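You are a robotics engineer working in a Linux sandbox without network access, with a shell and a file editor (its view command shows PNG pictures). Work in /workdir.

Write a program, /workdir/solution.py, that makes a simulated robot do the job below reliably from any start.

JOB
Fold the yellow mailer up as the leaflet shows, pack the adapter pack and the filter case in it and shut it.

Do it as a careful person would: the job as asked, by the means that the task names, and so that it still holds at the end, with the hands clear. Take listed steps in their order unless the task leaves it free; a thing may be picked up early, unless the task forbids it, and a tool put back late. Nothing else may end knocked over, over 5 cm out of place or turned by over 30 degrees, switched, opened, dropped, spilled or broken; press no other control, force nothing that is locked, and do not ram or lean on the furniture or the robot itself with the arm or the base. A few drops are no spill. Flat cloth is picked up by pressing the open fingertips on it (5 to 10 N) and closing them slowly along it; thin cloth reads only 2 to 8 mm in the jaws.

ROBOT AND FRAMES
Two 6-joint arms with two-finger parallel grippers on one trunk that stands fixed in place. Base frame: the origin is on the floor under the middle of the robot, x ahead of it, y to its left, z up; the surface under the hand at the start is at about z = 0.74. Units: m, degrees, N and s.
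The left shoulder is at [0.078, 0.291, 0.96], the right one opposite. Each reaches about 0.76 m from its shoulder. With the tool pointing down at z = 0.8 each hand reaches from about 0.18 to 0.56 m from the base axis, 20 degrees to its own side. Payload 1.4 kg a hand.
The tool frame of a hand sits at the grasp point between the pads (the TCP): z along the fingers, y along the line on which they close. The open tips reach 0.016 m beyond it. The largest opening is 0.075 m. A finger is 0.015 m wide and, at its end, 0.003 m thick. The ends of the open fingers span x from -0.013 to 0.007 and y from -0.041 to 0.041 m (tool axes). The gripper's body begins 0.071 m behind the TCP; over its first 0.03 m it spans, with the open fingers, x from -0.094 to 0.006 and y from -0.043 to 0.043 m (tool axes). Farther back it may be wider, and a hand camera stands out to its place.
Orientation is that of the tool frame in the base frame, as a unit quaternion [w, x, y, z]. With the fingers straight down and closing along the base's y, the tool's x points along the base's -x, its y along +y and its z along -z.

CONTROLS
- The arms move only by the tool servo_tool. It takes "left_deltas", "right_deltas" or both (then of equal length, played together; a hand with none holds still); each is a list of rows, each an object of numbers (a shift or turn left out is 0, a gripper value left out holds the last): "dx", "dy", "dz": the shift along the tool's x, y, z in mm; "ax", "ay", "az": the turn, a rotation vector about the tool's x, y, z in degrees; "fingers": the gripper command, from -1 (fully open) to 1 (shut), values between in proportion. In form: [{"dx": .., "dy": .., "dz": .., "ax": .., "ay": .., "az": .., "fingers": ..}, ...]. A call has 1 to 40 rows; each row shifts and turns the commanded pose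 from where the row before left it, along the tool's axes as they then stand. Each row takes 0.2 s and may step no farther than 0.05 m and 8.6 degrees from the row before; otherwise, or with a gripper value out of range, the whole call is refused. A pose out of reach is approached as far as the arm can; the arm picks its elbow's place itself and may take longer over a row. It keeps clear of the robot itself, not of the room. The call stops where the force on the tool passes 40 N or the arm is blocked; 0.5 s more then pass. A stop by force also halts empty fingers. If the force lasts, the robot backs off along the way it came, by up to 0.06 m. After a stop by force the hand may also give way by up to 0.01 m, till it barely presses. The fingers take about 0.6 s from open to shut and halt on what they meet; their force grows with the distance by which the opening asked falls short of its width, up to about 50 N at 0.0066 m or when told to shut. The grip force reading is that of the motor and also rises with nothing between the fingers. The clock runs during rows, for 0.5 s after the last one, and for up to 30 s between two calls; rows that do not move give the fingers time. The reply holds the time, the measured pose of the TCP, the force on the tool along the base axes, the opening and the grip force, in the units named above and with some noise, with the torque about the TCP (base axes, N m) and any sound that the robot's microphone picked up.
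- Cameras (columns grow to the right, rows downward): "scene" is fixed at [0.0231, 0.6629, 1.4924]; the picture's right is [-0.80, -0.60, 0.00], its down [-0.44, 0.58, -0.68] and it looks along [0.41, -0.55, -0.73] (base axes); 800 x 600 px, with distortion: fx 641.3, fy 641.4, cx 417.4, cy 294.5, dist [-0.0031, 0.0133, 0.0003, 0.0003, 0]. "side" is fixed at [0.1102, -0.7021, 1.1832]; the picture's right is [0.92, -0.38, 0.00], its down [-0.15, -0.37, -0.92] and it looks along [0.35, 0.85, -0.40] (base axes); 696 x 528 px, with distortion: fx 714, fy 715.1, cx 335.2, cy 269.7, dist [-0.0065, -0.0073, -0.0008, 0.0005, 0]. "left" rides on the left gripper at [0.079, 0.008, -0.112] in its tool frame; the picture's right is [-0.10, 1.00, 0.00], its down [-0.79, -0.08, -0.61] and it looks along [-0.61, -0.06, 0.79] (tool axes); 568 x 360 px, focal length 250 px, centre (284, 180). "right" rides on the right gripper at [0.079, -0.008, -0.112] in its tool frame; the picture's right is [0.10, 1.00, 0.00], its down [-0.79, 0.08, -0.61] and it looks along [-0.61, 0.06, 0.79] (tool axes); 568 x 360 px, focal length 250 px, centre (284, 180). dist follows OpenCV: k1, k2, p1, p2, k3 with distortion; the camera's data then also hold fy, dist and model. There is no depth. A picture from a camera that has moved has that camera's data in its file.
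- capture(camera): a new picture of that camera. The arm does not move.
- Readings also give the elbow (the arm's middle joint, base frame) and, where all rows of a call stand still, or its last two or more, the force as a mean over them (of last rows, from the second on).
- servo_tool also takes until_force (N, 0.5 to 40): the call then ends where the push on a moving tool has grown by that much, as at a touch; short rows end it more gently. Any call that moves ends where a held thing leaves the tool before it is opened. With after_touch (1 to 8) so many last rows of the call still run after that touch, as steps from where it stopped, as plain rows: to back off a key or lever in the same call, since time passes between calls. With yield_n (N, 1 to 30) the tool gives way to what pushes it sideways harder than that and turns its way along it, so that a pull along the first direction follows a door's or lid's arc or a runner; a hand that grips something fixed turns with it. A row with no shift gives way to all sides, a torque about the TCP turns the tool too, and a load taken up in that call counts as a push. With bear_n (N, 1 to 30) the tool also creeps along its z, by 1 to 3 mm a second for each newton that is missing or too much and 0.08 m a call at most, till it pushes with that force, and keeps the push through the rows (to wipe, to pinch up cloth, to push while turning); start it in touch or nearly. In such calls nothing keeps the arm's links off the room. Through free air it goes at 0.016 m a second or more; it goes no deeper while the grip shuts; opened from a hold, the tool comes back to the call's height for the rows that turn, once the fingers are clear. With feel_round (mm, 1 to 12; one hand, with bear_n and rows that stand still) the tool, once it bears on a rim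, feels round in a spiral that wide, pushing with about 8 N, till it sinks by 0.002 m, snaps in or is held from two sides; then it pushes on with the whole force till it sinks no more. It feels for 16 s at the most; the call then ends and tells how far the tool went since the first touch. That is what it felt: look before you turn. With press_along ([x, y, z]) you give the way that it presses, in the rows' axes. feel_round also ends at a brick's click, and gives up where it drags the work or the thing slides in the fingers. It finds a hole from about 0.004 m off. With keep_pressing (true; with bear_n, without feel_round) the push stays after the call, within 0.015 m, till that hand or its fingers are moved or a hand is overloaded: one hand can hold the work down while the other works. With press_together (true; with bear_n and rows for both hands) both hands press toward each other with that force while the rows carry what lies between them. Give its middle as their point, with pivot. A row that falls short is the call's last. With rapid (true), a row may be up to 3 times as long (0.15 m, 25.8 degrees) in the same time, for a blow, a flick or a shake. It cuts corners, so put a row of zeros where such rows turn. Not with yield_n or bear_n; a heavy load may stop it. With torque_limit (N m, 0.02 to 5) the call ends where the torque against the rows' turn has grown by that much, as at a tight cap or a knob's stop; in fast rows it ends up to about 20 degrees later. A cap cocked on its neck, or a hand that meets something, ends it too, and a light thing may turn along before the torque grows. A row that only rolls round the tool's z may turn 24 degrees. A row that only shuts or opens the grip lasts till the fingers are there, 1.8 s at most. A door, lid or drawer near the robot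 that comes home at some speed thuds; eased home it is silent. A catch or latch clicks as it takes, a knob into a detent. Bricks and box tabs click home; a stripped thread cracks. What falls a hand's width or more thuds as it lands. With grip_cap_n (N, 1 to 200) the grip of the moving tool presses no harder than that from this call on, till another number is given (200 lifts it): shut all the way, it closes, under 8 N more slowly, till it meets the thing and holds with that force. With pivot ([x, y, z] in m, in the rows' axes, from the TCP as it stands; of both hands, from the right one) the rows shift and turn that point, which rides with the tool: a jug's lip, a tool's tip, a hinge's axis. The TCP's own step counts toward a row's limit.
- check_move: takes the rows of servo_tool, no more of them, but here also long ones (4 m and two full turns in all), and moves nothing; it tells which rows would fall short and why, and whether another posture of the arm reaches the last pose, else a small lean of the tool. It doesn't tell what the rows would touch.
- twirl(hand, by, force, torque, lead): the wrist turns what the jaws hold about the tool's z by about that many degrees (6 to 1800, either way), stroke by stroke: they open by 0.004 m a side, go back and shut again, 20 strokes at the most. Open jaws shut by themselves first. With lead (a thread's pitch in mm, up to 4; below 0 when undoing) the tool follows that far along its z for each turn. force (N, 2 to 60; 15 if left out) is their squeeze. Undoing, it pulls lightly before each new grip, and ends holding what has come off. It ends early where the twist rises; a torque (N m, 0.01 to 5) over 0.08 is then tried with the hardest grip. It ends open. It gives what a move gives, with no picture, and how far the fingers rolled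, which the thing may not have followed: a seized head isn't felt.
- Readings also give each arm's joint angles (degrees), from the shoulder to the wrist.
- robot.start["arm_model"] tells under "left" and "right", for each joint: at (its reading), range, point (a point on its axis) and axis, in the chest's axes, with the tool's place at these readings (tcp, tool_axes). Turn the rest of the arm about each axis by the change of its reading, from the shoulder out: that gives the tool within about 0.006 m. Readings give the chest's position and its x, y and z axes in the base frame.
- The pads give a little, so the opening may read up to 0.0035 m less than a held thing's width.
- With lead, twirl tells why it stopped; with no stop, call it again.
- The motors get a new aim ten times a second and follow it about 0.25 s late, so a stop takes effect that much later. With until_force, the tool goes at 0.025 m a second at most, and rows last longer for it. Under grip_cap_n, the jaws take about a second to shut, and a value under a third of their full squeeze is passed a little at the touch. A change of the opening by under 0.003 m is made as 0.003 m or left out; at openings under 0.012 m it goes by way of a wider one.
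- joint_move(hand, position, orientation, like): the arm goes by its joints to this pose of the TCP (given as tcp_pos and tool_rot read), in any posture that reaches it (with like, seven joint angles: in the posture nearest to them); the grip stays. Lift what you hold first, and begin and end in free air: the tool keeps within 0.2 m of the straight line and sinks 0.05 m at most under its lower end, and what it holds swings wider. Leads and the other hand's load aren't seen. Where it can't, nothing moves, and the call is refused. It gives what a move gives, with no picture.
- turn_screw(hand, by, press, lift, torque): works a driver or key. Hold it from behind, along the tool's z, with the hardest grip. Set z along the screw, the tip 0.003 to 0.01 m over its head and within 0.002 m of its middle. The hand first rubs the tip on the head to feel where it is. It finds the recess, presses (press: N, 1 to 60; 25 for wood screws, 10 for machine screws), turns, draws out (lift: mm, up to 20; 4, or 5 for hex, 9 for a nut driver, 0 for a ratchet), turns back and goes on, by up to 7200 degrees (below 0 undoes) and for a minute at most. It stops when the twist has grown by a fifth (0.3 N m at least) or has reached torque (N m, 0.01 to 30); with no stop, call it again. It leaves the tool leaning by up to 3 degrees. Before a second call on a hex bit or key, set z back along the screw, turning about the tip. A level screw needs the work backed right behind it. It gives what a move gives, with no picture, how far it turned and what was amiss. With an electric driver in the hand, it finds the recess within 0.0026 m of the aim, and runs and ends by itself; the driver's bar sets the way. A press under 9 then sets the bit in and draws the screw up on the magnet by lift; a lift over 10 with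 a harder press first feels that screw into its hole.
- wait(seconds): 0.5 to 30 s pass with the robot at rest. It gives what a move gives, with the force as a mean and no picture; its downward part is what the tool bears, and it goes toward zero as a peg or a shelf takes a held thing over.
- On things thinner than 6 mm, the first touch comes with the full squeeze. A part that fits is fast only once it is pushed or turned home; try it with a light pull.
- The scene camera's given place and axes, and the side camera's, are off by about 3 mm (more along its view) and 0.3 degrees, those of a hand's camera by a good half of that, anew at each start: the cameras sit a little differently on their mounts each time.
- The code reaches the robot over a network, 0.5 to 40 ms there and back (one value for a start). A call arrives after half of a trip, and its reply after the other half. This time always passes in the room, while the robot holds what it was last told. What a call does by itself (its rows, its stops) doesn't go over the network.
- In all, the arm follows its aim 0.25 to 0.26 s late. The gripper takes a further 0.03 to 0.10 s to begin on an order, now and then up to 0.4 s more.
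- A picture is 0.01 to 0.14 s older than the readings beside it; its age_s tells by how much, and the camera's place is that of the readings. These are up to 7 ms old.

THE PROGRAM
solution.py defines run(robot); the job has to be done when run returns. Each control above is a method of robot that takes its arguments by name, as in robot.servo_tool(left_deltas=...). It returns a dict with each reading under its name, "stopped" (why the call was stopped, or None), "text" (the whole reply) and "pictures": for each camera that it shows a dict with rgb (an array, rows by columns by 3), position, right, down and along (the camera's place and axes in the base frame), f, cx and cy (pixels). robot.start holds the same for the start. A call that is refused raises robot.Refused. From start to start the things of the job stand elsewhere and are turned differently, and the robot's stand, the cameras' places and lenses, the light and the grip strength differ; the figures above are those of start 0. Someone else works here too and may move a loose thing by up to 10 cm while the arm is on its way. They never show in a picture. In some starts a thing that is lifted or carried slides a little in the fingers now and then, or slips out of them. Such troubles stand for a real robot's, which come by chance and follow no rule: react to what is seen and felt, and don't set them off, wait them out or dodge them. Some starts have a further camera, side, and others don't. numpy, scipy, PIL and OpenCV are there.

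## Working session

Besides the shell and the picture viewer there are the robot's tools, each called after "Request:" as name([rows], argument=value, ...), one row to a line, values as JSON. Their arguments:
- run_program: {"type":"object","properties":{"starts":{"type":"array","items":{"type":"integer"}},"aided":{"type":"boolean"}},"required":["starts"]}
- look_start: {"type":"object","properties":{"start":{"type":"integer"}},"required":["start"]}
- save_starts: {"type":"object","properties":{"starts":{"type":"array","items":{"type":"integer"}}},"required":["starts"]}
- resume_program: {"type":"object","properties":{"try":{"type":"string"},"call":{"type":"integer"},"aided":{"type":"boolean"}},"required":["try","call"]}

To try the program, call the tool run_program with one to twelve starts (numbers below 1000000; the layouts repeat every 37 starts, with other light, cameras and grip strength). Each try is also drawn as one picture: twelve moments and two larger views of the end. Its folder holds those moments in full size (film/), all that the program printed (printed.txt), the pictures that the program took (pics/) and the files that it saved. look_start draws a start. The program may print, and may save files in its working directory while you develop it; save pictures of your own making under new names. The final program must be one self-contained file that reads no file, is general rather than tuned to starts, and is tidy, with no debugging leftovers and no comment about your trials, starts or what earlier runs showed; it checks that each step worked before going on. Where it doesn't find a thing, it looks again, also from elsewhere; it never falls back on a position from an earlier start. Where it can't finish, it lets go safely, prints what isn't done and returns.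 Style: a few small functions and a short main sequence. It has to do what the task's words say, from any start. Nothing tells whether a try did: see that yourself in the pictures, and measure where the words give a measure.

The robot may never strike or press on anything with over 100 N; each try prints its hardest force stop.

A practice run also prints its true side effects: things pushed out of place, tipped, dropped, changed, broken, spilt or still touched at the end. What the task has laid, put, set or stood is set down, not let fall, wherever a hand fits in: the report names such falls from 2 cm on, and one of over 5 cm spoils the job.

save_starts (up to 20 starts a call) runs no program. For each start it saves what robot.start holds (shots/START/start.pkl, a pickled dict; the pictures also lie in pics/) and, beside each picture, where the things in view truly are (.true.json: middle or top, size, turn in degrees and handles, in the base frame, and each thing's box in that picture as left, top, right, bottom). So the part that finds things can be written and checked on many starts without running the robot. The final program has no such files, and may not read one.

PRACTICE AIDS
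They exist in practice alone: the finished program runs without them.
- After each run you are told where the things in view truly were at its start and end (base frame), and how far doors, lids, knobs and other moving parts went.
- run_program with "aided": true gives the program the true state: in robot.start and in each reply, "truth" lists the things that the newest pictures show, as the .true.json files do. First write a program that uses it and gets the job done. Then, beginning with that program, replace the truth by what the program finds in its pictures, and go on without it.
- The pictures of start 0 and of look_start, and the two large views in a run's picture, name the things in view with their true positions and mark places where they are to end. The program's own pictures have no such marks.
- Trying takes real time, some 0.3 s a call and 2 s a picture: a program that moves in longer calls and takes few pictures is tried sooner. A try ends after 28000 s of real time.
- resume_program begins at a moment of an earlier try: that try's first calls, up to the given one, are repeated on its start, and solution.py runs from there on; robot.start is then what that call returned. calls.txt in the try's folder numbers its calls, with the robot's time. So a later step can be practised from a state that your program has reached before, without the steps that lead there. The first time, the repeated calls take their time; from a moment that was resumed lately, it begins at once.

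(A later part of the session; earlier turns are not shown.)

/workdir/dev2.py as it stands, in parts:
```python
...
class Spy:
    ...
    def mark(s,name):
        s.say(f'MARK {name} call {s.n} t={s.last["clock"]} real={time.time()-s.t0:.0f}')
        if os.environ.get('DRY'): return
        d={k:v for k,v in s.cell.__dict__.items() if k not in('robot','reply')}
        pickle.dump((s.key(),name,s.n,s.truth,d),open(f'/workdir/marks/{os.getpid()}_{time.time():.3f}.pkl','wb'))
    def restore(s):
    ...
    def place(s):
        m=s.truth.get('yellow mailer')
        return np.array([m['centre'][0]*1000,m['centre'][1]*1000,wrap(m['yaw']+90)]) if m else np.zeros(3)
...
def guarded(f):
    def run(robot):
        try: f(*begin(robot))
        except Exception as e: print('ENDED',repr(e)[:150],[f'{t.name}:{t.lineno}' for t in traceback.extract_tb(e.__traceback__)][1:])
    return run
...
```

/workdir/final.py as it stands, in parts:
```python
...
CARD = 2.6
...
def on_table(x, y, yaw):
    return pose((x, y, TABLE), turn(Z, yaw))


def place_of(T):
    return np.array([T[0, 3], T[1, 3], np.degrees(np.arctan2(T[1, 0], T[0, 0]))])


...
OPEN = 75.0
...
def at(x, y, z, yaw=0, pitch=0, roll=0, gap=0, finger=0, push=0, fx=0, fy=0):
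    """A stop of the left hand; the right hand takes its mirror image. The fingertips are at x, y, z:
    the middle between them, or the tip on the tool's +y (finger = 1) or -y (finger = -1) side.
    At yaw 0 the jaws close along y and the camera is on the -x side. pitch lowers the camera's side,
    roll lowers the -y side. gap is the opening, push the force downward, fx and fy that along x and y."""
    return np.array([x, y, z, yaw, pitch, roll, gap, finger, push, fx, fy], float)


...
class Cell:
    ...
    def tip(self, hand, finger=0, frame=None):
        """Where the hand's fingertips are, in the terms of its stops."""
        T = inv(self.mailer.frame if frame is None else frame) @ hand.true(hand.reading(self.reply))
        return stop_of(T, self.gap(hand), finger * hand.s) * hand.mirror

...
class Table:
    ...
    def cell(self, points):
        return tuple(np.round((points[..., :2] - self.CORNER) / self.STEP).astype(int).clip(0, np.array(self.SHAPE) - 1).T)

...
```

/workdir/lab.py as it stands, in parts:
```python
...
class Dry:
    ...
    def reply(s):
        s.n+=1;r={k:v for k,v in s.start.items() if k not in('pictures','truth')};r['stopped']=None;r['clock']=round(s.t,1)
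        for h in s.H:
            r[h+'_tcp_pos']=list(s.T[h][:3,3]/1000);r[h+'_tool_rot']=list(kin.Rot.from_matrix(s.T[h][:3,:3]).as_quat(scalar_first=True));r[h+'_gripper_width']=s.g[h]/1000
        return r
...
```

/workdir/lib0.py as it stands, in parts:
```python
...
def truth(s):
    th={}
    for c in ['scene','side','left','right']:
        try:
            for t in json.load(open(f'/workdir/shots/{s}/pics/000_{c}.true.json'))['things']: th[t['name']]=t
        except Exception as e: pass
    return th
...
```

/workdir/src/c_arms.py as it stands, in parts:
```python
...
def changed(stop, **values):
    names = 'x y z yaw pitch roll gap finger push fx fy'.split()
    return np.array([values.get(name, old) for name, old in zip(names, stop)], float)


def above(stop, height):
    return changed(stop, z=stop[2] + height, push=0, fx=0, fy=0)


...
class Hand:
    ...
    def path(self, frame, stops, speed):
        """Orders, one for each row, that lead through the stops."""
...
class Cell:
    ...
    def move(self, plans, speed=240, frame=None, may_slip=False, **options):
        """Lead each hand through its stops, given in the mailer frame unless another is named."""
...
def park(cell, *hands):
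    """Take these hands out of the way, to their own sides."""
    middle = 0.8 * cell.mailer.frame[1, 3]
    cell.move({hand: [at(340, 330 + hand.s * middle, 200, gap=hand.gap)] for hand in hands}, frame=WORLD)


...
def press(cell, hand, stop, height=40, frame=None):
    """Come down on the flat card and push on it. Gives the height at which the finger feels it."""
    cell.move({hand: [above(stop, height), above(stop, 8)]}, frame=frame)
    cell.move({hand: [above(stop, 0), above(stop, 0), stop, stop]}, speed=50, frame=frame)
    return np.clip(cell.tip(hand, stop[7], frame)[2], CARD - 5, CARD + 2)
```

```bash
cd /workdir; cat > solution.py <<'E'
import sys;sys.path.insert(0,'/workdir')
from dev2 import *
def test(spy,cell,res):
    hand=cell.left;park(cell,cell.right)
    def st(tag):
        a,b=cell.tip(hand,1),cell.tip(hand,-1);print(f" {tag}[{a[0]:.0f},{a[2]:.1f}|{b[0]:.0f},{b[2]:.1f} w{a[6]:.1f} F{cell.reply['left_wrist_force'][2]:.0f} g{cell.reply['left_gripper_force']:.0f} fw{spy.truth['yellow mailer front wall']['now'] if 'yellow mailer front wall' in spy.truth else spy.truth['front wall']['now']:.0f} M{spy.place()[0]:.0f}]",end='')
    off=place_of(cell.mailer.frame)-spy.place()
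    for roll,push,cap,gap,cap2 in((2.5,4,5,67,10),(1.5,12,4,65,8),(2,20,5,65,8),(1.5,25,7,62,7),(2.5,25,7,62,7)):
        cell.mailer.frame=on_table(*spy.place()+off)
        stop = at(-46, 25, CARD, -90, 0, 0, OPEN, 1, 14)
        print('\n',roll,push,cap,gap,cap2,end='')
        stop[2] = press(cell, hand, stop, 30) + 0.5;st('p')
        cell.move({hand: [changed(stop, roll=roll, push=push)] * 2}, speed=50);st('r')
        cell.move({hand: [changed(stop, roll=roll, push=push,gap=gap)] * 6},grip_cap_n=cap);st('c')
        cell.move({hand: [changed(stop, roll=-a, push=27,gap=58) for a in range(0,11,2)]},grip_cap_n=cap2,may_slip=True);st('l')
        cell.move({hand: [changed(stop, roll=-10, push=10)]*3+[above(stop,20)]},may_slip=True)
run=guarded(test)
E
```

```text
(no output)
```

Request:
resume_program(try="runs/081_start3", call=78, aided=true)

```text
start 3: the program ran to its end; ended at 170 s after 31 calls; force stops 0; side effects: none; picture: runs/083_start3/film.png
truly, at the start (base frame, m): yellow mailer middle [0.515, 0.279, 0.741], turned -90.0 degrees; adapter pack middle [0.462, -0.115, 0.753], turned 92.0 degrees; yellow mailer inside top [0.519, 0.279, 0.743], turned -90.0 degrees; filter case middle [0.552, -0.112, 0.752], turned 92.0 degrees; yellow mailer left front ear middle [0.429, 0.389, 0.741], turned to -0.0 degrees (shut 90.0, open 0.0); yellow mailer left inner wall middle [0.514, 0.465, 0.741], turned to 0.0 degrees (shut 90.0, open 0.0); yellow mailer left wall top middle [0.514, 0.432, 0.741], turned to 0.0 degrees (shut 90.0, open 0.0); yellow mailer left outer wall middle [0.514, 0.398, 0.741], turned to -0.0 degrees (shut 90.0, open 0.0); yellow mailer front wall middle [0.428, 0.279, 0.741], turned to 0.0 degrees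 (shut 90.0, open 0.0); goods tray middle [0.507, -0.113, 0.746], turned 92.0 degrees; yellow mailer left back ear middle [0.6, 0.389, 0.741], turned to 0.0 degrees (shut 90.0, open 0.0)
truly, at the end (base frame, m): yellow mailer middle [0.431, 0.194, 0.742], turned -83.0 degrees; adapter pack middle [0.462, -0.115, 0.753], turned 92.0 degrees; yellow mailer inside top [0.435, 0.195, 0.743], turned -83.0 degrees; filter case middle [0.552, -0.112, 0.752], turned 92.0 degrees; yellow mailer front wall middle [0.345, 0.184, 0.742], turned to 0.1 degrees (shut 90.0, open 0.0); yellow mailer left front ear middle [0.333, 0.294, 0.742], turned to 0.1 degrees (shut 90.0, open 0.0); yellow mailer left outer wall middle [0.417, 0.312, 0.742], turned to 0.4 degrees (shut 90.0, open 0.0); yellow mailer right front ear middle [0.358, 0.075, 0.742], turned to 0.1 degrees (shut 90.0, open 0.0); yellow mailer left wall top middle [0.413, 0.346, 0.742], turned to 0.0 degrees (shut 90.0, open 0.0); yellow mailer right outer wall middle [0.445, 0.076, 0.742], turned to 0.1 degrees (shut 90.0, open 0.0); yellow mailer back wall middle [0.517, 0.204, 0.742], turned to 0.0 degrees (shut 90.0, open 0.0); yellow mailer left inner wall middle [0.41, 0.379, 0.742], turned to 0.0 degrees (shut 90.0, open 0.0); yellow mailer left back ear middle [0.503, 0.313, 0.742], turned to 0.1 degrees (shut 90.0, open 0.0); yellow mailer right wall top middle [0.448, 0.042, 0.742], turned to 0.1 degrees (shut 90.0, open 0.0); yellow mailer right back ear middle [0.529, 0.095, 0.742], turned to 0.2 degrees (shut 90.0, open 0.0); yellow mailer right inner wall middle [0.452, 0.009, 0.742], turned to -0.0 degrees (shut 90.0, open 0.0)
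truly, parts that move: yellow mailer left front ear turns from 90 (shut) to 0 (open) degrees: -0 at the start, -0 to 0.1 on the way, 0.1 at the end; yellow mailer left inner wall turns from 90 (shut) to 0 (open) degrees: 0 at the start, 0 to 0 on the way, 0 at the end; yellow mailer left wall top turns from 90 (shut) to 0 (open) degrees: 0 at the start, 0 to 0.1 on the way, 0 at the end; yellow mailer left outer wall turns from 90 (shut) to 0 (open) degrees: -0 at the start, -0 to 0.4 on the way, 0.4 at the end; yellow mailer front wall turns from 90 (shut) to 0 (open) degrees: 0 at the start, 0 to 15.6 on the way, 0.1 at the end; yellow mailer left back ear turns from 90 (shut) to 0 (open) degrees: 0 at the start, 0 to 0.1 on the way, 0.1 at the end; yellow mailer right front ear turns from 90 (shut) to 0 (open) degrees: 0.1 at the start, 0.1 to 0.1 on the way, 0.1 at the end; yellow mailer right outer wall turns from 90 (shut) to 0 (open) degrees: 0.3 at the start, 0.1 to 0.3 on the way, 0.1 at the end
resumed at (1, 'lay_out') 78

 2.5 4 5 67 10 p[-50,0.3|-125,1.2 w74.8 F9 g0 fw0 M430] r[-48,1.4|-122,-1.3 w74.7 F4 g0 fw0 M430] c[-50,1.2|-117,-0.7 w66.8 F8 g4 fw1 M431] l[-53,-1.1|-115,11.9 w63.1 F26 g11 fw15 M432]
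 1.5 12 4 65 8 p[-50,0.5|-125,1.2 w75.0 F10 g0 fw0 M432] r[-49,0.6|-124,-0.7 w75.0 F11 g0 fw0 M432] c[-49,0.2|-119,-0.6 w70.1 F12 g6 fw1 M432] l[-50,-1.0|-117,12.4 w67.8 F27 g12 fw14 M432]
 2 20 5 65 8 p[-51,0.4|-125,1.3 w74.7 F11 g0 fw0 M432] r[-51,-0.7|-126,-2.3 w74.7 F20 g0 fw0 M432] c[-51,-0.6|-120,-1.5 w69.1 F19 g4 fw1 M431] l[-50,-0.9|-117,12.6 w68.4 F26 g4 fw15 M431]
 1.5 25 7 62 7 p[-51,0.5|-126,1.7 w75.0 F10 g0 fw0 M431] r[-52,-1.3|-127,-2.2 w74.8 F23 g0 fw0 M431] c[-53,-1.7|-121,-1.6 w68.7 F25 g7 fw1 M431] l[-50,-1.2|-117,12.3 w68.1 F26 g4 fw14 M431]
 2.5 25 7 62 7 p[-49,0.3|-124,0.9 w75.0 F10 g0 fw0 M431] r[-50,-1.7|-125,-4.6 w75.0 F22 g0 fw0 M431] c[-50,-1.3|-121,-2.5 w70.9 F26 g7 fw2 M431] l[-48,-1.2|-117,12.7 w70.3 F27 g4 fw16 M431]
```

```bash
cd /workdir && ls && wc -l src/*.py && cat src/f_fold.py
```

```text
__pycache__
blank0.py
build.py
cal1.pkl
cal1.py
cal2.py
cal3.py
cal34.pkl
cal4.py
caps.pkl
caps.py
core.py
dev.py
dev2.py
dry.py
dry2.py
env.py
feas.py
feas2.py
feas3.py
final.py
geo.py
gv.py
kin.py
lab.py
lib0.py
log.pkl
marks
marks.pkl
old
p1.py
p10.py
p11.py
p12.py
p13.py
p14.py
p15.py
p16.py
p17.py
p18.py
p2.py
p3.py
p4.py
p5.py
p6.py
p7.py
p8.py
p9.py
pics
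plan.py
runs
shots
sight34.pkl
sol_dev.py
solution.py
sp.npy
src
start0
state.pkl
stiff.py
stubs.py
sub.py
t1.py
t2.py
t_cal.py
t_cmp.py
t_col.py
t_f0.py
t_f15.py
t_f15b.py
t_find.py
t_good.py
t_good2.py
t_good3.py
t_lid.py
t_loc.py
t_map.py
t_sur.py
t_view.py
t_yel.py
tab.py
top.py
tp.py
v
  178 src/a_model.py
  225 src/b_see.py
  274 src/c_arms.py
   82 src/d_look.py
  124 src/e_place.py
  235 src/f_fold.py
  203 src/g_pack.py
   96 src/h_lid.py
   84 src/i_main.py
 1501 total
# ---------------------------------------------------------------- walls and ears
# A crease springs back by some 60 degrees, so each is bent well past square and held there a while.

ON_SIDE_FLAP = at(0, 185, CARD, -85, 42, 0, 70, 0, 25)
EARS = [f'{side} {end} ear' for side in ('left', 'right') for end in ('front', 'back')]


def beyond(angle, angles):
    return [a for a in angles if a > angle] or angles[-1:]


def lift_off(cell, hand, stop):
    cell.move({hand: [above(stop, 0), above(stop, 100)]})


def catch_front_wall(cell):
    """Pin the floor with one finger, hook the front wall's edge with the other and roll the hand."""
    hand, stop = cell.left, at(-45, 25, CARD, -90, 0, 0, OPEN, 1, 14)
    park(cell, cell.right)
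    stop[2] = press(cell, hand, stop, 45) + 0.5
    hooked = changed(stop, gap=61, push=25)
    cell.move({hand: [changed(stop, roll=2.5, push=4)] * 2}, speed=50)
    cell.move({hand: [changed(stop, roll=2.5, push=4, gap=67)] * 4 + [changed(stop, gap=67, push=22)] * 2}, grip_cap_n=5)
    cell.move({hand: [hooked] * 3 + [changed(hooked, roll=-a) for a in range(2, 27, 2)]}, grip_cap_n=10, may_slip=True)
    cell.move({hand: [changed(stop, roll=-26, push=25)] * 2 + [above(changed(stop, roll=-26), z) for z in (28, 60)]},
              may_slip=True)
    cell.fold['front wall'] = 10


def fold_front_wall(cell):
    """One hand holds the floor down, a finger of the other goes under the raised wall and takes it over."""
    def under_wall(angle, force=3):
        x, z = (-56.5, CARD / 2) + 61 * way(180 - angle) - depth * way(180 - max(angle, 70))
        fx, fz = force * way(90 - angle) - 5 * max(way(angle)[0], 0) * way(180 - angle)
        return at(x, 25, z, -90, 0, 6, 60, -1, -fz, fx)

    rest, hold = cell.fold['front wall'], at(25, 50, CARD, 0, 10, -40, 0, 0, 22)
    depth = min(10, 61 * way(rest)[1] - 2)
    start = above(under_wall(rest), 0)
    cell.move({cell.right: [above(hold, 100)], cell.left: [changed(above(start, 48), x=-128)]})
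    press(cell, cell.right, hold)
    sweep = [under_wall(a) for a in [rest, rest + 5] + beyond(rest + 10, list(range(30, 136, 15)))]
    cell.move({cell.left: [changed(above(start, 18), x=-130), changed(start, x=-125), start] + sweep
               + [under_wall(145, 10)]}, speed=80)
    cell.wait(15)
    cell.move({cell.left: [under_wall(a) for a in (120, 100, 80)] + [changed(start, x=-75, z=90)]})
    lift_off(cell, cell.right, hold)
    cell.fold['front wall'] = 85


def raise_front_wall(cell):
    (fold_front_wall if cell.fold['front wall'] > 7 else catch_front_wall)(cell)


def under_lid(angle, force=1.2):
    """A finger of the open hand under the lid's edge, as lid and back wall rise together."""
    turns = np.interp(angle, [30, 90], [15, 0]), np.interp(angle, [60, 148], [14, 5]), np.interp(angle, [30, 90], [-59, -50])
    x, z = (56.5, CARD / 2) + 190 * way(angle) + (2 + 8 * way(angle)[1]) * way(angle - 90)
    fx, fz = force * way(angle + 90)
    return changed(behind(at(x, 72.7, z, *turns, OPEN, 1), -30), push=-fz, fx=fx)


def behind_back_wall(angle, force, radius=55):
    x, z = (56.5, CARD / 2) + radius * way(angle) + 5 * way(angle - 90)
    fx, fz = force * way(angle + 90)
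    return at(x, 55, z, 0, 5, -50, OPEN, 1, -fz, fx)


def raise_back_wall(cell):
    """One hand tips the blank up by its front wall, so that the other gets under the lid and raises it."""
    left, right = cell.hands
    astride, under, hold = on_front_wall(40, 5, 52), under_lid(8, 0), at(-20, 78, CARD, -105, 40, 10, 0, 0, 20)

    def held(tilt, height):
        return above(on_front_wall(0, tilt, 52), height)

    cell.move({right: [changed(above(astride, 70), y=90), above(astride, 40), astride],
               left: [at(130, 200, 120, 10, 20, -50, OPEN, 1), changed(under, y=92, z=30)]})
    cell.move({right: [held(5, 0)] * 4 + [held(45, 50)]}, grip_cap_n=25)
    cell.move({left: [changed(under, y=90), under]}, speed=80)
    cell.move({right: [held(10, 15), held(5, 0), astride, astride, above(astride, 50)]}, may_slip=True)
    cell.move({right: [changed(hold, x=-45, y=120, z=85, push=0)]})
    press(cell, right, hold, 60)
    cell.move({left: [under_lid(a) for a in (10, 20, 35, 50, 65, 80, 95, 104)]}, speed=160)
    cell.wait(4)
    cell.move({left: [under_lid(a) for a in (90, 75, 60, 45, 35)]})
    cell.move({right: [above(hold, 0), above(hold, 10), above(ON_SIDE_FLAP, 15)]})
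    cell.fold['back wall'] = 45


def fold_back_wall(cell):
    left, right = cell.hands
    if cell.fold['back wall'] < 25:
        raise_back_wall(cell)
    else:
        under = under_lid(cell.fold['back wall'] - 15, 0)
        cell.move({left: [at(40, 200, 150, 0, 10, -50, OPEN, 1), changed(under, y=170), under], right: [above(ON_SIDE_FLAP, 60)]})
    press(cell, right, ON_SIDE_FLAP, 10)
    cell.move({left: [under_lid(a) for a in beyond(cell.fold['back wall'] - 1, [45, 60, 75, 90, 105, 120, 130])]
               + [behind_back_wall(126, 2, 100), behind_back_wall(126, 3)]}, speed=160)
    cell.move({left: [behind_back_wall(*a) for a in ((135, 5), (145, 11), (154, 13))]}, speed=80)
    cell.wait(15)
    cell.move({left: [behind_back_wall(*a) for a in ((145, 8), (130, 3), (110, 1), (90, 0))]}, speed=160)
    cell.move({left: [at(95, 70, 56, 0, 0, -50, OPEN, 1), at(95, 160, 56, 0, 0, -50, 30, 1),
                      at(70, 175, 60, 0, 10, -50, 0, 1), at(0, 175, 90, 0, 20, -50, 0, 1)]})
    lift_off(cell, right, ON_SIDE_FLAP)
    cell.fold.update({'back wall': 92, 'left back ear': -25, 'right back ear': -25})


def behind_flap(crease, angle, force=0, back=0):
    """The shut fingers behind an upright flap that swings inwards about the crease at (x, y, z)."""
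    end = np.sign(crease[0])
    out, inward = way(90 + end * angle), way(90 + end * (angle + 90))
    if end > 0:
        yaw, pitch, clear = np.interp(angle, [0, 90, 142], [5, 15, 35]), np.interp(angle, [90, 142], [5, 0]), 5
    else:
        yaw, pitch = np.interp(angle, [0, 45, 110], [-22, -15, 15]), np.interp(angle, [110, 142], [18, 10])
        clear = np.interp(angle, [0, 90], [12, 4])
    x, y = crease[:2] + (43 if crease[2] < 60 else 40) * out - (clear + back) * inward
    return at(x, y, crease[2], yaw, pitch, -58, 0, 0, 0, *(force * inward))


def fold_ear(cell, hand, name):
    crease, rest = (57 if 'back' in name else -57, 85, 13), cell.fold[name]
    start = behind_flap(crease, rest, back=18)
    cell.move({hand: [changed(start, x=0 if 'back' in name else -50, y=170, z=70), changed(start, y=160, z=40)]})
    angles = [rest] + beyond(rest, [10, 35, 60, 90, 115, 140])
    cell.move({hand: [changed(start, y=150), start] + [behind_flap(crease, a, 2.2) for a in angles]}, speed=80)
    cell.wait(10)
    cell.move({hand: [behind_flap(crease, 115, 0.5), behind_flap(crease, 90), behind_flap(crease, 70),
                      changed(behind_flap(crease, 70), x=crease[0] / 3, y=140, z=50)]}, speed=120)
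    cell.fold[name] = 85


def right_back_wall(cell, hand):
    """Nudge the back wall upright from behind."""
    clear = at(90, 65, 48, 0, 0, -55)
    cell.move({hand: [changed(clear, x=20, y=165), changed(clear, y=165), clear]})
    cell.move({hand: [changed(clear, x=70)] + [changed(clear, x=59, fx=-1)] * 3}, speed=60)
    cell.move({hand: [clear, changed(clear, y=165), at(0, 175, 90, 0, 20, -50)]})


def fold_ears(cell, hand):
    press(cell, cell.other(hand), ON_SIDE_FLAP, 60)
    for name in (f'{hand.name} back ear', f'{hand.name} front ear'):
        if cell.fold[name] < 72:
            fold_ear(cell, hand, name)
    if hand is cell.left:
        right_back_wall(cell, hand)
    lift_off(cell, cell.other(hand), ON_SIDE_FLAP)


# ---------------------------------------------------------------- the double side walls

def under_side(angle, force=1):
    y, z = (88.2, CARD / 2) + 100 * way(angle) + 3 * way(angle - 90)
    fy, fz = force * way(angle + 90)
    return at(np.interp(angle, [10, 90], [0, -12]), y, z, 0, np.interp(angle, [10, 90], [25, 38]), -50, 0, -1, -fz, 0, fy)


def astride_side(inner, outer, push=0, fy=0, x=-12, pitch=38):
    """The two fingertips at these places (y, z), inside and outside a side wall."""
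    dy, dz = np.subtract(outer, inner) / (1, way(pitch)[0])
    return at(x, *inner, 0, pitch, np.degrees(np.arctan2(dz, dy)), np.hypot(dy, dz), -1, push, 0, fy)


def on_side(z, gap=0, push=0, y=90):
    """The hand over a side wall, with its outer finger at y."""
    return at(0, y, z, 0, 35, 0, gap, 1, push)


def tip_up_by_front(cell, hand):
    """The other hand lifts the mailer by its front wall; this one gets under its side flap."""
    holder, astride, down = cell.other(hand), on_front_wall(40, 7), on_front_wall(0)
    cell.move({holder: [changed(above(astride, 70), y=90), above(astride, 40), astride], hand: BESIDE_FLAP})
    before = cell.tip(holder)
    cell.move({holder: [on_front_wall(0, 7)] * 4 + [above(on_front_wall(0, 32), 60)]}, grip_cap_n=200)
    cell.move({hand: UNDER_FLAP}, speed=120)
    cell.move({holder: [above(on_front_wall(0, 10), 15), down, down], hand: [under_side(10, 0)]}, speed=100)
    cell.move({holder: [changed(down, push=14, fy=-2)] * 2}, speed=50)
    dx, dy = ((cell.tip(holder) - down - before + astride) * holder.mirror)[:2]
    cell.mailer.frame = cell.mailer.frame @ pose((dx, dy, 0))


def tip_up_by_side(cell, hand):
    """The other hand tips the mailer by its finished side wall; this one gets under its side flap."""
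    def held(tilt, z):
        return carried(on_side(z, y=86), about((0, 90, 0), X, -tilt))

    holder = cell.other(hand)
    cell.move({holder: OFF_SIDE[::-1], hand: BESIDE_FLAP})
    cell.move({holder: [held(0, 17)] * 4}, grip_cap_n=200)
    cell.move({holder: [held(15, 17)] * 2}, speed=100)
    cell.move({hand: UNDER_FLAP}, speed=120)
    cell.move({holder: [held(-3, 15)] * 3, hand: [under_side(10, 0)]}, speed=100)
    cell.move({holder: [changed(held(-3, 15), push=16)] * 2}, speed=50)


BESIDE_FLAP = [at(-20, 200, 110, 0, 25, -50, 0, -1), changed(under_side(10, 0), y=238, z=40)]
UNDER_FLAP = [changed(under_side(10, 0), y=230, z=30), changed(under_side(10, 0), z=30)]
OFF_SIDE = [on_side(17, 26, y=98), changed(on_side(105, 26, y=98), x=-25)]
OFF_FRONT = [on_front_wall(40), above(on_front_wall(40), 45), changed(above(on_front_wall(40), 70), y=90)]


def roll_side(cell, hand):
    """Raise the side flap, roll it over the ears, squeeze it and press its tabs home. True once they click."""
    clicks = cell.clicks
    cell.move({hand: [under_side(a) for a in (20, 35, 50, 65, 80, 92)]}, speed=120)
    for stops in ([((86, 103), (130, 52)), ((74, 98), (108, 48), 0, -2), ((64, 84), (90, 46), 0, -3)],
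                  [((69, 70), (90, 45), 3, -3), ((69, 61), (90, 42), 5, -3)],
                  [((63, 48), (90, 39), 3, -2, -8), ((62, 38), (90, 38), 2, -1, -4, 36)]):
        cell.move({hand: [astride_side(*stop) for stop in stops]}, speed=60, may_slip=True)
    cell.move({hand: [on_side(17, 30)]}, speed=50, may_slip=True)
    for squeeze, push in ((6, 14), (10, 20), (16, 26)):
        cell.move({hand: [on_side(19)] * 4}, speed=50, may_slip=True, grip_cap_n=200)
        cell.mailer.frame = cell.mailer.frame @ pose((0, hand.s * (cell.tip(hand, 1)[1] - 90), 0))
        cell.move({hand: [on_side(19)] * 3 + [on_side(15, push=push)] * 3}, speed=50, may_slip=True, grip_cap_n=squeeze)
        if cell.clicks > clicks:
            return True
        cell.move({hand: [on_side(19, 14)] * 2}, speed=50, may_slip=True)
    return False


def fold_side(cell, hand):
    holder = cell.other(hand)
    by_side = holder.name in cell.locked
    (tip_up_by_side if by_side else tip_up_by_front)(cell, hand)
    if roll_side(cell, hand):
        cell.locked.add(hand.name)
    for one, stops in ((hand, OFF_SIDE + [changed(OFF_SIDE[1], y=160)]), (holder, OFF_SIDE if by_side else OFF_FRONT)):
        cell.move({one: stops[:1] * 3}, may_slip=True)
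        cell.move({one: stops}, may_slip=True)
    cell.fold.update({name: angle for name, angle in BOX.items() if hand.name in name or name in WALLS})
```

```bash
cd /workdir && cat src/a_model.py src/b_see.py
```

```text
import re

import cv2
import numpy as np
from scipy.ndimage import map_coordinates
from scipy.optimize import least_squares

X, Y, Z = np.eye(3)
TABLE = 740.0
CARD = 2.6
YELLOW = 0.54


class Failed(Exception):
    """A step that did not work."""


# ---------------------------------------------------------------- geometry

def turn(axis, degrees):
    return cv2.Rodrigues(np.radians(np.asarray(axis, float) * degrees))[0]


def rotvec(R):
    return np.degrees(cv2.Rodrigues(R)[0].ravel())


def pose(p=(0, 0, 0), R=np.eye(3)):
    T = np.eye(4)
    T[:3, :3], T[:3, 3] = R, p
    return T


def inv(T):
    return pose(-T[:3, :3].T @ T[:3, 3], T[:3, :3].T)


def apply(T, points):
    return np.asarray(points, float) @ T[:3, :3].T + T[:3, 3]


def shift(v):
    """The pose for a shift and a rotation vector."""
    return pose(v[:3], turn(v[3:], 1))


def unshift(T):
    return np.r_[T[:3, 3], rotvec(T[:3, :3])]


def on_table(x, y, yaw):
    return pose((x, y, TABLE), turn(Z, yaw))


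def place_of(T):
    return np.array([T[0, 3], T[1, 3], np.degrees(np.arctan2(T[1, 0], T[0, 0]))])


def wrap(degrees, period=360):
    return (degrees + period / 2) % period - period / 2


def way(degrees):
    return np.array([np.cos(np.radians(degrees)), np.sin(np.radians(degrees))])


def about(point, axis, degrees):
    R = turn(axis, degrees)
    return pose(point - R @ point, R)


WORLD = on_table(0, 0, 0)


# ---------------------------------------------------------------- the blank
# Mailer frame: origin under the middle of the floor, x towards the lid, y to the left.

def whole(half):
    return half + [(x, -y) for x, y in half[::-1]]


def cut_panels():
    """name: (parent, a point on the crease, way out from the crease, outline)"""
    ear = [(59, 85), (59, 133), (63, 137.7), (99.5, 137.7), (113.8, 113), (115.5, 85)]
    panels = {
        'floor': (None, None, None, whole([(-56.5, 88.2), (56.5, 88.2)])),
        'front wall': ('floor', (-56.5, 0), -X,
                       whole([(-106.5, 1), (-109.7, 7.8), (-117.6, 11), (-117.6, 85), (-56.5, 85)])),
        'back wall': ('floor', (56.5, 0), X, whole([(56.5, 85), (117.5, 85)])),
        'lid': ('back wall', (117.5, 0), X, whole([(117.5, 77.3), (227.3, 77.3)])),
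        'tuck flap': ('lid', (227.3, 0), X,
                      whole([(227.3, 72.7), (262, 72.6), (272.5, 69.2), (279, 62.7), (282.1, 53)]))}
    for side, s in (('left', 1), ('right', -1)):
        for name, parent, crease, outline in (
                ('front ear', 'front wall', 85, [(-x, y) for x, y in ear]),
                ('back ear', 'back wall', 85, ear),
                ('outer wall', 'floor', 88.2, [(-57.5, 88.2), (-57.5, 149.3), (57.5, 149.3), (57.5, 88.2)]),
                ('wall top', f'{side} outer wall', 149.3, [(-54, 149.3), (-53.8, 156.2), (53.8, 156.2), (54, 149.3)]),
                ('inner wall', f'{side} wall top', 156.2, [(-53.8, 156.2), (-51, 215.9), (51, 215.9), (53.8, 156.2)]),
                ('lid wing', 'lid', 77.3, [(119.5, 77.3), (122.5, 88.5), (128, 98.3), (138.7, 110.2), (152.4, 120.4),
                                           (168, 129.3), (202.5, 129.3), (220.7, 77.3)])):
            panels[f'{side} {name}'] = (parent, (0, s * crease), s * Y, [(x, s * y) for x, y in outline])
    return panels


PANELS = cut_panels()
NAMES = list(PANELS)
WALLS = ['front wall', 'back wall']
BOX = {name: 82 if 'top' in name else 98 if 'inner' in name else 90 for name in NAMES if 'wall' in name or 'ear' in name}
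VERTEX = np.array([(x, y, 0) for panel in PANELS.values() for x, y in panel[3]])
VERTEX_OWNER = np.array([i for i, panel in enumerate(PANELS.values()) for _ in panel[3]])
VERTEX_ENDS = np.flatnonzero(np.diff(VERTEX_OWNER)) + 1
CORNER = np.array([125, 225])


def flat_map():
    """The panel at each place of the flat blank, in half millimetres; -1 beside it."""
    labels = np.full((900, 820), -1, np.int8)
    for i, (_, _, _, outline) in enumerate(PANELS.values()):
        cv2.fillPoly(labels, [np.round((outline + CORNER) * 32).astype(np.int32)], i, shift=4)
    return labels


LABELS = flat_map()


def panel_at(points):
    u, v = np.round((points[:, :2] + CORNER) * 2).astype(int).T
    return LABELS[v.clip(0, 899), u.clip(0, 819)]


def rim_points():
    """Points round each panel: panel, place, outward normal, and whether the card is cut there."""
    rows = []
    for i, (_, _, _, outline) in enumerate(PANELS.values()):
        P = np.c_[outline, np.zeros(len(outline))]
        Q = np.roll(P, -1, 0)
        sense = np.sign(np.cross(P, Q)[:, 2].sum())
        for a, b in zip(P, Q):
            length = np.linalg.norm(b - a)
            normal = sense * np.cross(b - a, Z) / length
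            rows += [(i, *(a + (b - a) * t / length), *normal) for t in np.arange(3, length - 2.9, 4)]
    rows = np.array(rows)
    place, normal = rows[:, 1:4], rows[:, 4:]
    return rows[:, 0].astype(int), place, normal, panel_at(place + 0.8 * normal) < 0


OWNER, RIM, NORMAL, CUT = rim_points()


def panel_poses(fold):
    """Each panel's pose in the mailer frame; its own z = 0 is the middle of the card."""
    poses = {'floor': pose((0, 0, CARD / 2))}
    for name in NAMES[1:]:
        parent, point, out, _ = PANELS[name]
        poses[name] = poses[parent] @ about(np.r_[point, 0], (out[1], -out[0], 0), fold[name])
    return np.array(list(poses.values()))


def carry(poses, owner, points):
    return np.einsum('nij,nj->ni', poses[owner, :3, :3], points) + poses[owner, :3, 3]


class Mailer:
    """Where the mailer lies and how far each crease is folded."""

    def __init__(self, frame, fold=None):
        self.frame = frame
        self.fold = dict(fold or dict.fromkeys(NAMES[1:], 0.0))

    def corners(self):
        return carry(self.frame @ panel_poses(self.fold), VERTEX_OWNER, VERTEX)

    def rim(self):
        """Points round all its panels, in its own frame."""
        return carry(panel_poses(self.fold), OWNER, RIM)


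# ---------------------------------------------------------------- pictures

class Picture:
    def __init__(self, data):
        self.data = data
        axes = np.array([data['right'], data['down'], data['along']], float).T
        self.pose = pose(np.array(data['position']) * 1000, turn(rotvec(axes), 1))
        self.rgb = cv2.GaussianBlur(np.asarray(data['rgb'], np.float32), (0, 0), 0.6)
        r, g, b = cv2.split(self.rgb)
        self.chroma = (r + g) / 2 - b
        self.yellow = 2 * (np.minimum(r, 1.25 * g) - b) / (r + g + 20)
        self.dark = self.rgb.max(2) < 0.5 * np.median(self.rgb.max(2))
        self.card = self.votes(self.yellow > YELLOW)
        robot = cv2.morphologyEx(np.uint8(self.dark & (self.yellow < 0.3)), cv2.MORPH_OPEN, np.ones((5, 5)))
        self.unhidden = 1.0 - cv2.dilate(robot, np.ones((7, 7)))
        dv, du = np.gradient(np.log(r + g + 30))
        gate = cv2.dilate(np.uint8(self.yellow > YELLOW), np.ones((5, 5)))
        self.lines = [cv2.GaussianBlur(gate * a, (0, 0), 1.3) for a in (du * du - dv * dv, 2 * du * dv)]

    def votes(self, mask):
        """At half size: 1 in the mask, 0 where the robot's dark parts may hide it, -1 elsewhere."""
        return np.where(mask, 1, self.dark - 1.0).astype(np.float32)[::2, ::2].copy()

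    def project(self, points):
        """Pixels of points given in the camera's frame."""
        d = self.data
        x, y = np.moveaxis(points[..., :2] / np.maximum(points[..., 2:], 1), -1, 0)
        k1, k2, p1, p2, k3 = d.get('dist', [0] * 5)
        r = np.minimum(x * x + y * y, 2)
        g = 1 + k1 * r + k2 * r ** 2 + k3 * r ** 3
        x, y = x * g + 2 * p1 * x * y + p2 * (r + 2 * x * x), y * g + p1 * (r + 2 * y * y) + 2 * p2 * x * y
        return np.stack([d['cx'] - 0.5 + d['f'] * x, d['cy'] - 0.5 + d.get('fy', d['f']) * y], -1)

    def pixels(self, points):
        return self.project(apply(inv(self.pose), points))

    def on_plane(self, pixel, height):
        """Where the ray through a pixel of a hand camera comes to this height."""
        d, eye = self.data, self.pose[:3, 3]
        ray = self.pose[:3, :3] @ (pixel[0] + 0.5 - d['cx'], pixel[1] + 0.5 - d['cy'], d['f'])
        return eye[:2] + ray[:2] * (height - eye[2]) / min(ray[2], -1)


def sample(image, pixels, outside=np.nan):
    return map_coordinates(image, [pixels[..., 1], pixels[..., 0]], order=1, cval=outside)


def covered(votes, outlines):
    """The sum of the votes within these outlines, which are given in pixels."""
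    mask = np.zeros(votes.shape, np.uint8)
    for outline in outlines:
        cv2.fillPoly(mask, [np.round(outline.clip(-4000, 4000) * 8).astype(np.int32)], 1, shift=4)
    return cv2.mean(votes, mask)[0] * cv2.countNonZero(mask)


def climb(score, starts, steps, rounds=4):
    """From the best of the starts, go on in ever smaller steps while the score rises."""
    best = np.array(max(starts, key=score), float)
    for k in range(rounds):
        while True:
            tries = [best, *(best + np.diag(steps) / 2 ** k), *(best - np.diag(steps) / 2 ** k)]
            better = max(tries, key=score)
            if better is best:
                break
            best = better
    return best


def grid(*axes):
    return np.array(np.meshgrid(*axes)).reshape(len(axes), -1).T


def card_on_ray(poses, eye, points, skip):
    """How far along each ray from the eye (1 at its point) the nearest panel other than skip lies."""
    nearest = np.full(len(points), np.inf)
    for i, T in enumerate(poses):
        a, b = apply(inv(T), eye), apply(inv(T), points)
        t = a[2] / (a[2] - b[:, 2] + 1e-9)
        hit = (t > 0) & (t < 9) & (skip != i) & (panel_at(a + t.clip(0, 9)[:, None] * (b - a)) == i)
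        nearest[hit] = np.minimum(nearest[hit], t[hit])
    return nearest


def expected_edges(picture, mailer):
    """The rim points where the yellow should end in this picture: index, place, pixel and normal."""
    poses = inv(picture.pose) @ mailer.frame @ panel_poses(mailer.fold)
    facing = -np.sign((poses[:, :3, 2] * poses[:, :3, 3]).sum(1))[OWNER, None] * Z * CARD / 2
    points = carry(poses, OWNER, RIM + facing)
    pixel = picture.project(points)

    def seen_step(step):
        return picture.project(carry(poses, OWNER, RIM + facing + step)) - pixel

    normal = seen_step(np.cross(NORMAL, Z)) @ [[0, 1], [-1, 0]]
    normal /= np.linalg.norm(normal, axis=1)[:, None] + 1e-9
    spread = (seen_step(NORMAL) * normal).sum(1)
    normal *= np.sign(spread)[:, None]
    eye = np.zeros(3)
    beyond = points + np.c_[normal, 0 * spread] * points[:, 2:] * 3 / picture.data['f']
    bare = card_on_ray(poses, eye, beyond, OWNER) == np.inf
    dark_cut = CUT & ((seen_step(-2 * facing) * normal).sum(1) > 1)
    shown = card_on_ray(poses, eye, points, OWNER) > 0.98
    ok = shown & (bare | dark_cut) & (np.abs(spread) > 0.1) & (points[:, 2] > 40)
    ok &= np.isfinite(sample(picture.yellow, pixel))
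    return np.flatnonzero(ok), (RIM + facing)[ok], pixel[ok], normal[ok]


def nearest_edges(picture, pixel, normal, reach):
    """How far along each normal the yellow really ends; nan where it doesn't within reach."""
    steps = np.arange(-reach - 3, reach + 3.1, 0.5)
    line = pixel[:, None] + steps[:, None] * normal[:, None]
    chroma, yellow = sample(picture.chroma, line), sample(picture.yellow, line)
    drop = np.nan_to_num(chroma[:, 3:-7] - chroma[:, 7:-3])
    strong = (drop > 0.25 * np.maximum(chroma[:, :-10], 20)) & (yellow[:, :-10] > YELLOW - 0.05)
    peak = strong[:, 1:-1] & (drop[:, 1:-1] >= drop[:, :-2]) & (drop[:, 1:-1] > drop[:, 2:])
    k = np.argmax(peak * (reach + 1 - np.abs(steps[6:-6])), 1)
    a, b, c = (drop[np.arange(len(k)), k + j] for j in range(3))
    offset = steps[k + 6] + 0.25 * (a - c) / (a - 2 * b + c - 1e-6)
    return np.where(peak.any(1), offset, np.nan)


def fit(pictures, mailer, slack, loose, reaches=(20, 14, 9, 6, 4, 2, 2)):
    """Fit the mailer to the edges in the pictures. slack: the doubt in its pose, loose: that in
    the named creases. Gives the fitted mailer and the share of its expected edges that were found."""
    doubt = np.r_[slack, list(loose.values())]

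    def varied(v):
        fold = {name: mailer.fold[name] + a for name, a in zip(loose, v[6:])}
        return Mailer(mailer.frame @ shift(v[:6]), {**mailer.fold, **fold})

    def misfit(v):
        m = varied(v)
        poses = m.frame @ panel_poses(m.fold)
        return np.concatenate([((p.pixels(carry(poses, OWNER[i], rim)) - target) * normal).sum(1)
                               for p, i, rim, target, normal in matches])

    v = np.zeros(len(doubt))
    for reach in reaches:
        matches, expected = [], 1
        for picture in pictures:
            i, rim, pixel, normal = expected_edges(picture, varied(v))
            offset = nearest_edges(picture, pixel, normal, reach)
            ok = np.isfinite(offset)
            matches.append((picture, i[ok], rim[ok], (pixel + offset[:, None] * normal)[ok], normal[ok]))
            expected += len(i)
        error = misfit(v)
        J = np.array([(misfit(v + 0.01 * e) - error) / 0.01 for e in np.eye(len(v))]).T
        step, scale = np.zeros(len(v)), reach / 4
        for _ in range(6):
            weight = 0.1 / (scale ** 2 + (error + J @ step) ** 2)
            step = -np.linalg.solve(J.T * weight @ J + np.diag(doubt ** -2.0), J.T * weight @ error + v / doubt ** 2)
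        v = v + step
    return varied(v), (np.abs(misfit(v)) < 1).sum() / expected


def outline_score(pictures, corners):
    """The yellow within the panels that have these corners, less what else lies within them."""
    return sum(covered(p.card, np.split(p.pixels(corners), VERTEX_ENDS)) for p in pictures)


def outline_share(pictures, mailer):
    """1 where the mailer's outline holds nothing but yellow, -1 where it holds none."""
    outlines = [np.split(p.pixels(mailer.corners()), VERTEX_ENDS) for p in pictures]
    return outline_score(pictures, mailer.corners()) / (1 + sum(covered(abs(p.card), o) for p, o in zip(pictures, outlines)))


def match_outline(pictures, mailer, places):
    """The mailer at the place where its outline covers the most yellow, from the best of these places."""
    corners = apply(inv(mailer.frame), mailer.corners())
    place = climb(lambda v: outline_score(pictures, apply(on_table(*v), corners)), places, [16, 16, 8])
    return Mailer(on_table(*place), mailer.fold)


def match_tilt(picture, mailer):
    """The mailer as it seems to lie for a camera that is tilted on its wrist by some unknown angles."""
    def tilt(angles):
        return about(apply(picture.pose, (0, 0, -80)), angles, 1)

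    corners, angles = mailer.corners(), range(-10, 11, 5)
    best = climb(lambda v: outline_score([picture], apply(tilt(v), corners)), grid(angles, angles, angles), [2, 2, 2])
    return Mailer(tilt(best) @ mailer.frame, mailer.fold)


def line_score(picture, mailer):
    """How well the card's cut edges fall on lines in the picture."""
    poses = inv(picture.pose) @ mailer.frame @ panel_poses(mailer.fold)
    points = carry(poses, OWNER[CUT], RIM[CUT])
    pixel = picture.project(points)
    du, dv = (picture.project(carry(poses, OWNER[CUT], RIM[CUT] + np.cross(NORMAL[CUT], Z))) - pixel).T
    length = np.hypot(du, dv) + 1e-6
    across = sample(picture.lines[0], pixel, 0) * (dv * dv - du * du) - sample(picture.lines[1], pixel, 0) * 2 * du * dv
    found = np.tanh(across.clip(0) / (0.05 * length) ** 2) - 0.3
    shown = (card_on_ray(poses, np.zeros(3), points, OWNER[CUT]) > 0.99) & (points[:, 2] > 40)
    return (found * shown * length.clip(0, 1) * sample(picture.unhidden, pixel, 0)).sum()


def match_creases(pictures, mailer, loose):
    """Turn one loose crease after the other to the angle that agrees best with the pictures."""
    def score(name, angle):
        tried = Mailer(mailer.frame, {**fold, name: angle})
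        return (sum(line_score(p, tried) for p in pictures) + 0.03 * outline_score(pictures, tried.corners())
                - 0.1 * min(abs(angle - mailer.fold[name]), 30))

    fold = dict(mailer.fold)
    for name in sorted(loose, key=NAMES.index):
        for angles in (np.arange(-36, 121, 3.0) - fold[name], np.arange(-2, 3)):
            fold[name] = max(fold[name] + angles, key=lambda angle: score(name, angle))
    return Mailer(mailer.frame, fold)


def locate(pictures, guesses, loose):
    """The mailer's place and its loose creases, from the best of some guesses at its folds."""
    places = place_of(guesses[0].frame) + grid(range(-120, 121, 40), range(-120, 121, 40), (-20, 0, 20))
    mailer = max((match_outline(pictures, guess, places) for guess in guesses),
                 key=lambda m: outline_score(pictures, m.corners()))
    for _ in range(3):
        guess = mailer.fold
        placed, share = fit(pictures, mailer, [8, 8, 1, 0.5, 0.5, 3], dict.fromkeys(loose, 8), (14, 9, 6, 4, 2, 2))
        mailer = match_creases(pictures, Mailer(placed.frame, guess), loose)
        if all(abs(mailer.fold[name] - guess[name]) < 20 for name in loose):
            break
        mailer = match_outline(pictures, mailer, [place_of(mailer.frame)])
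    return Mailer(on_table(*place_of(mailer.frame)), mailer.fold), share
```

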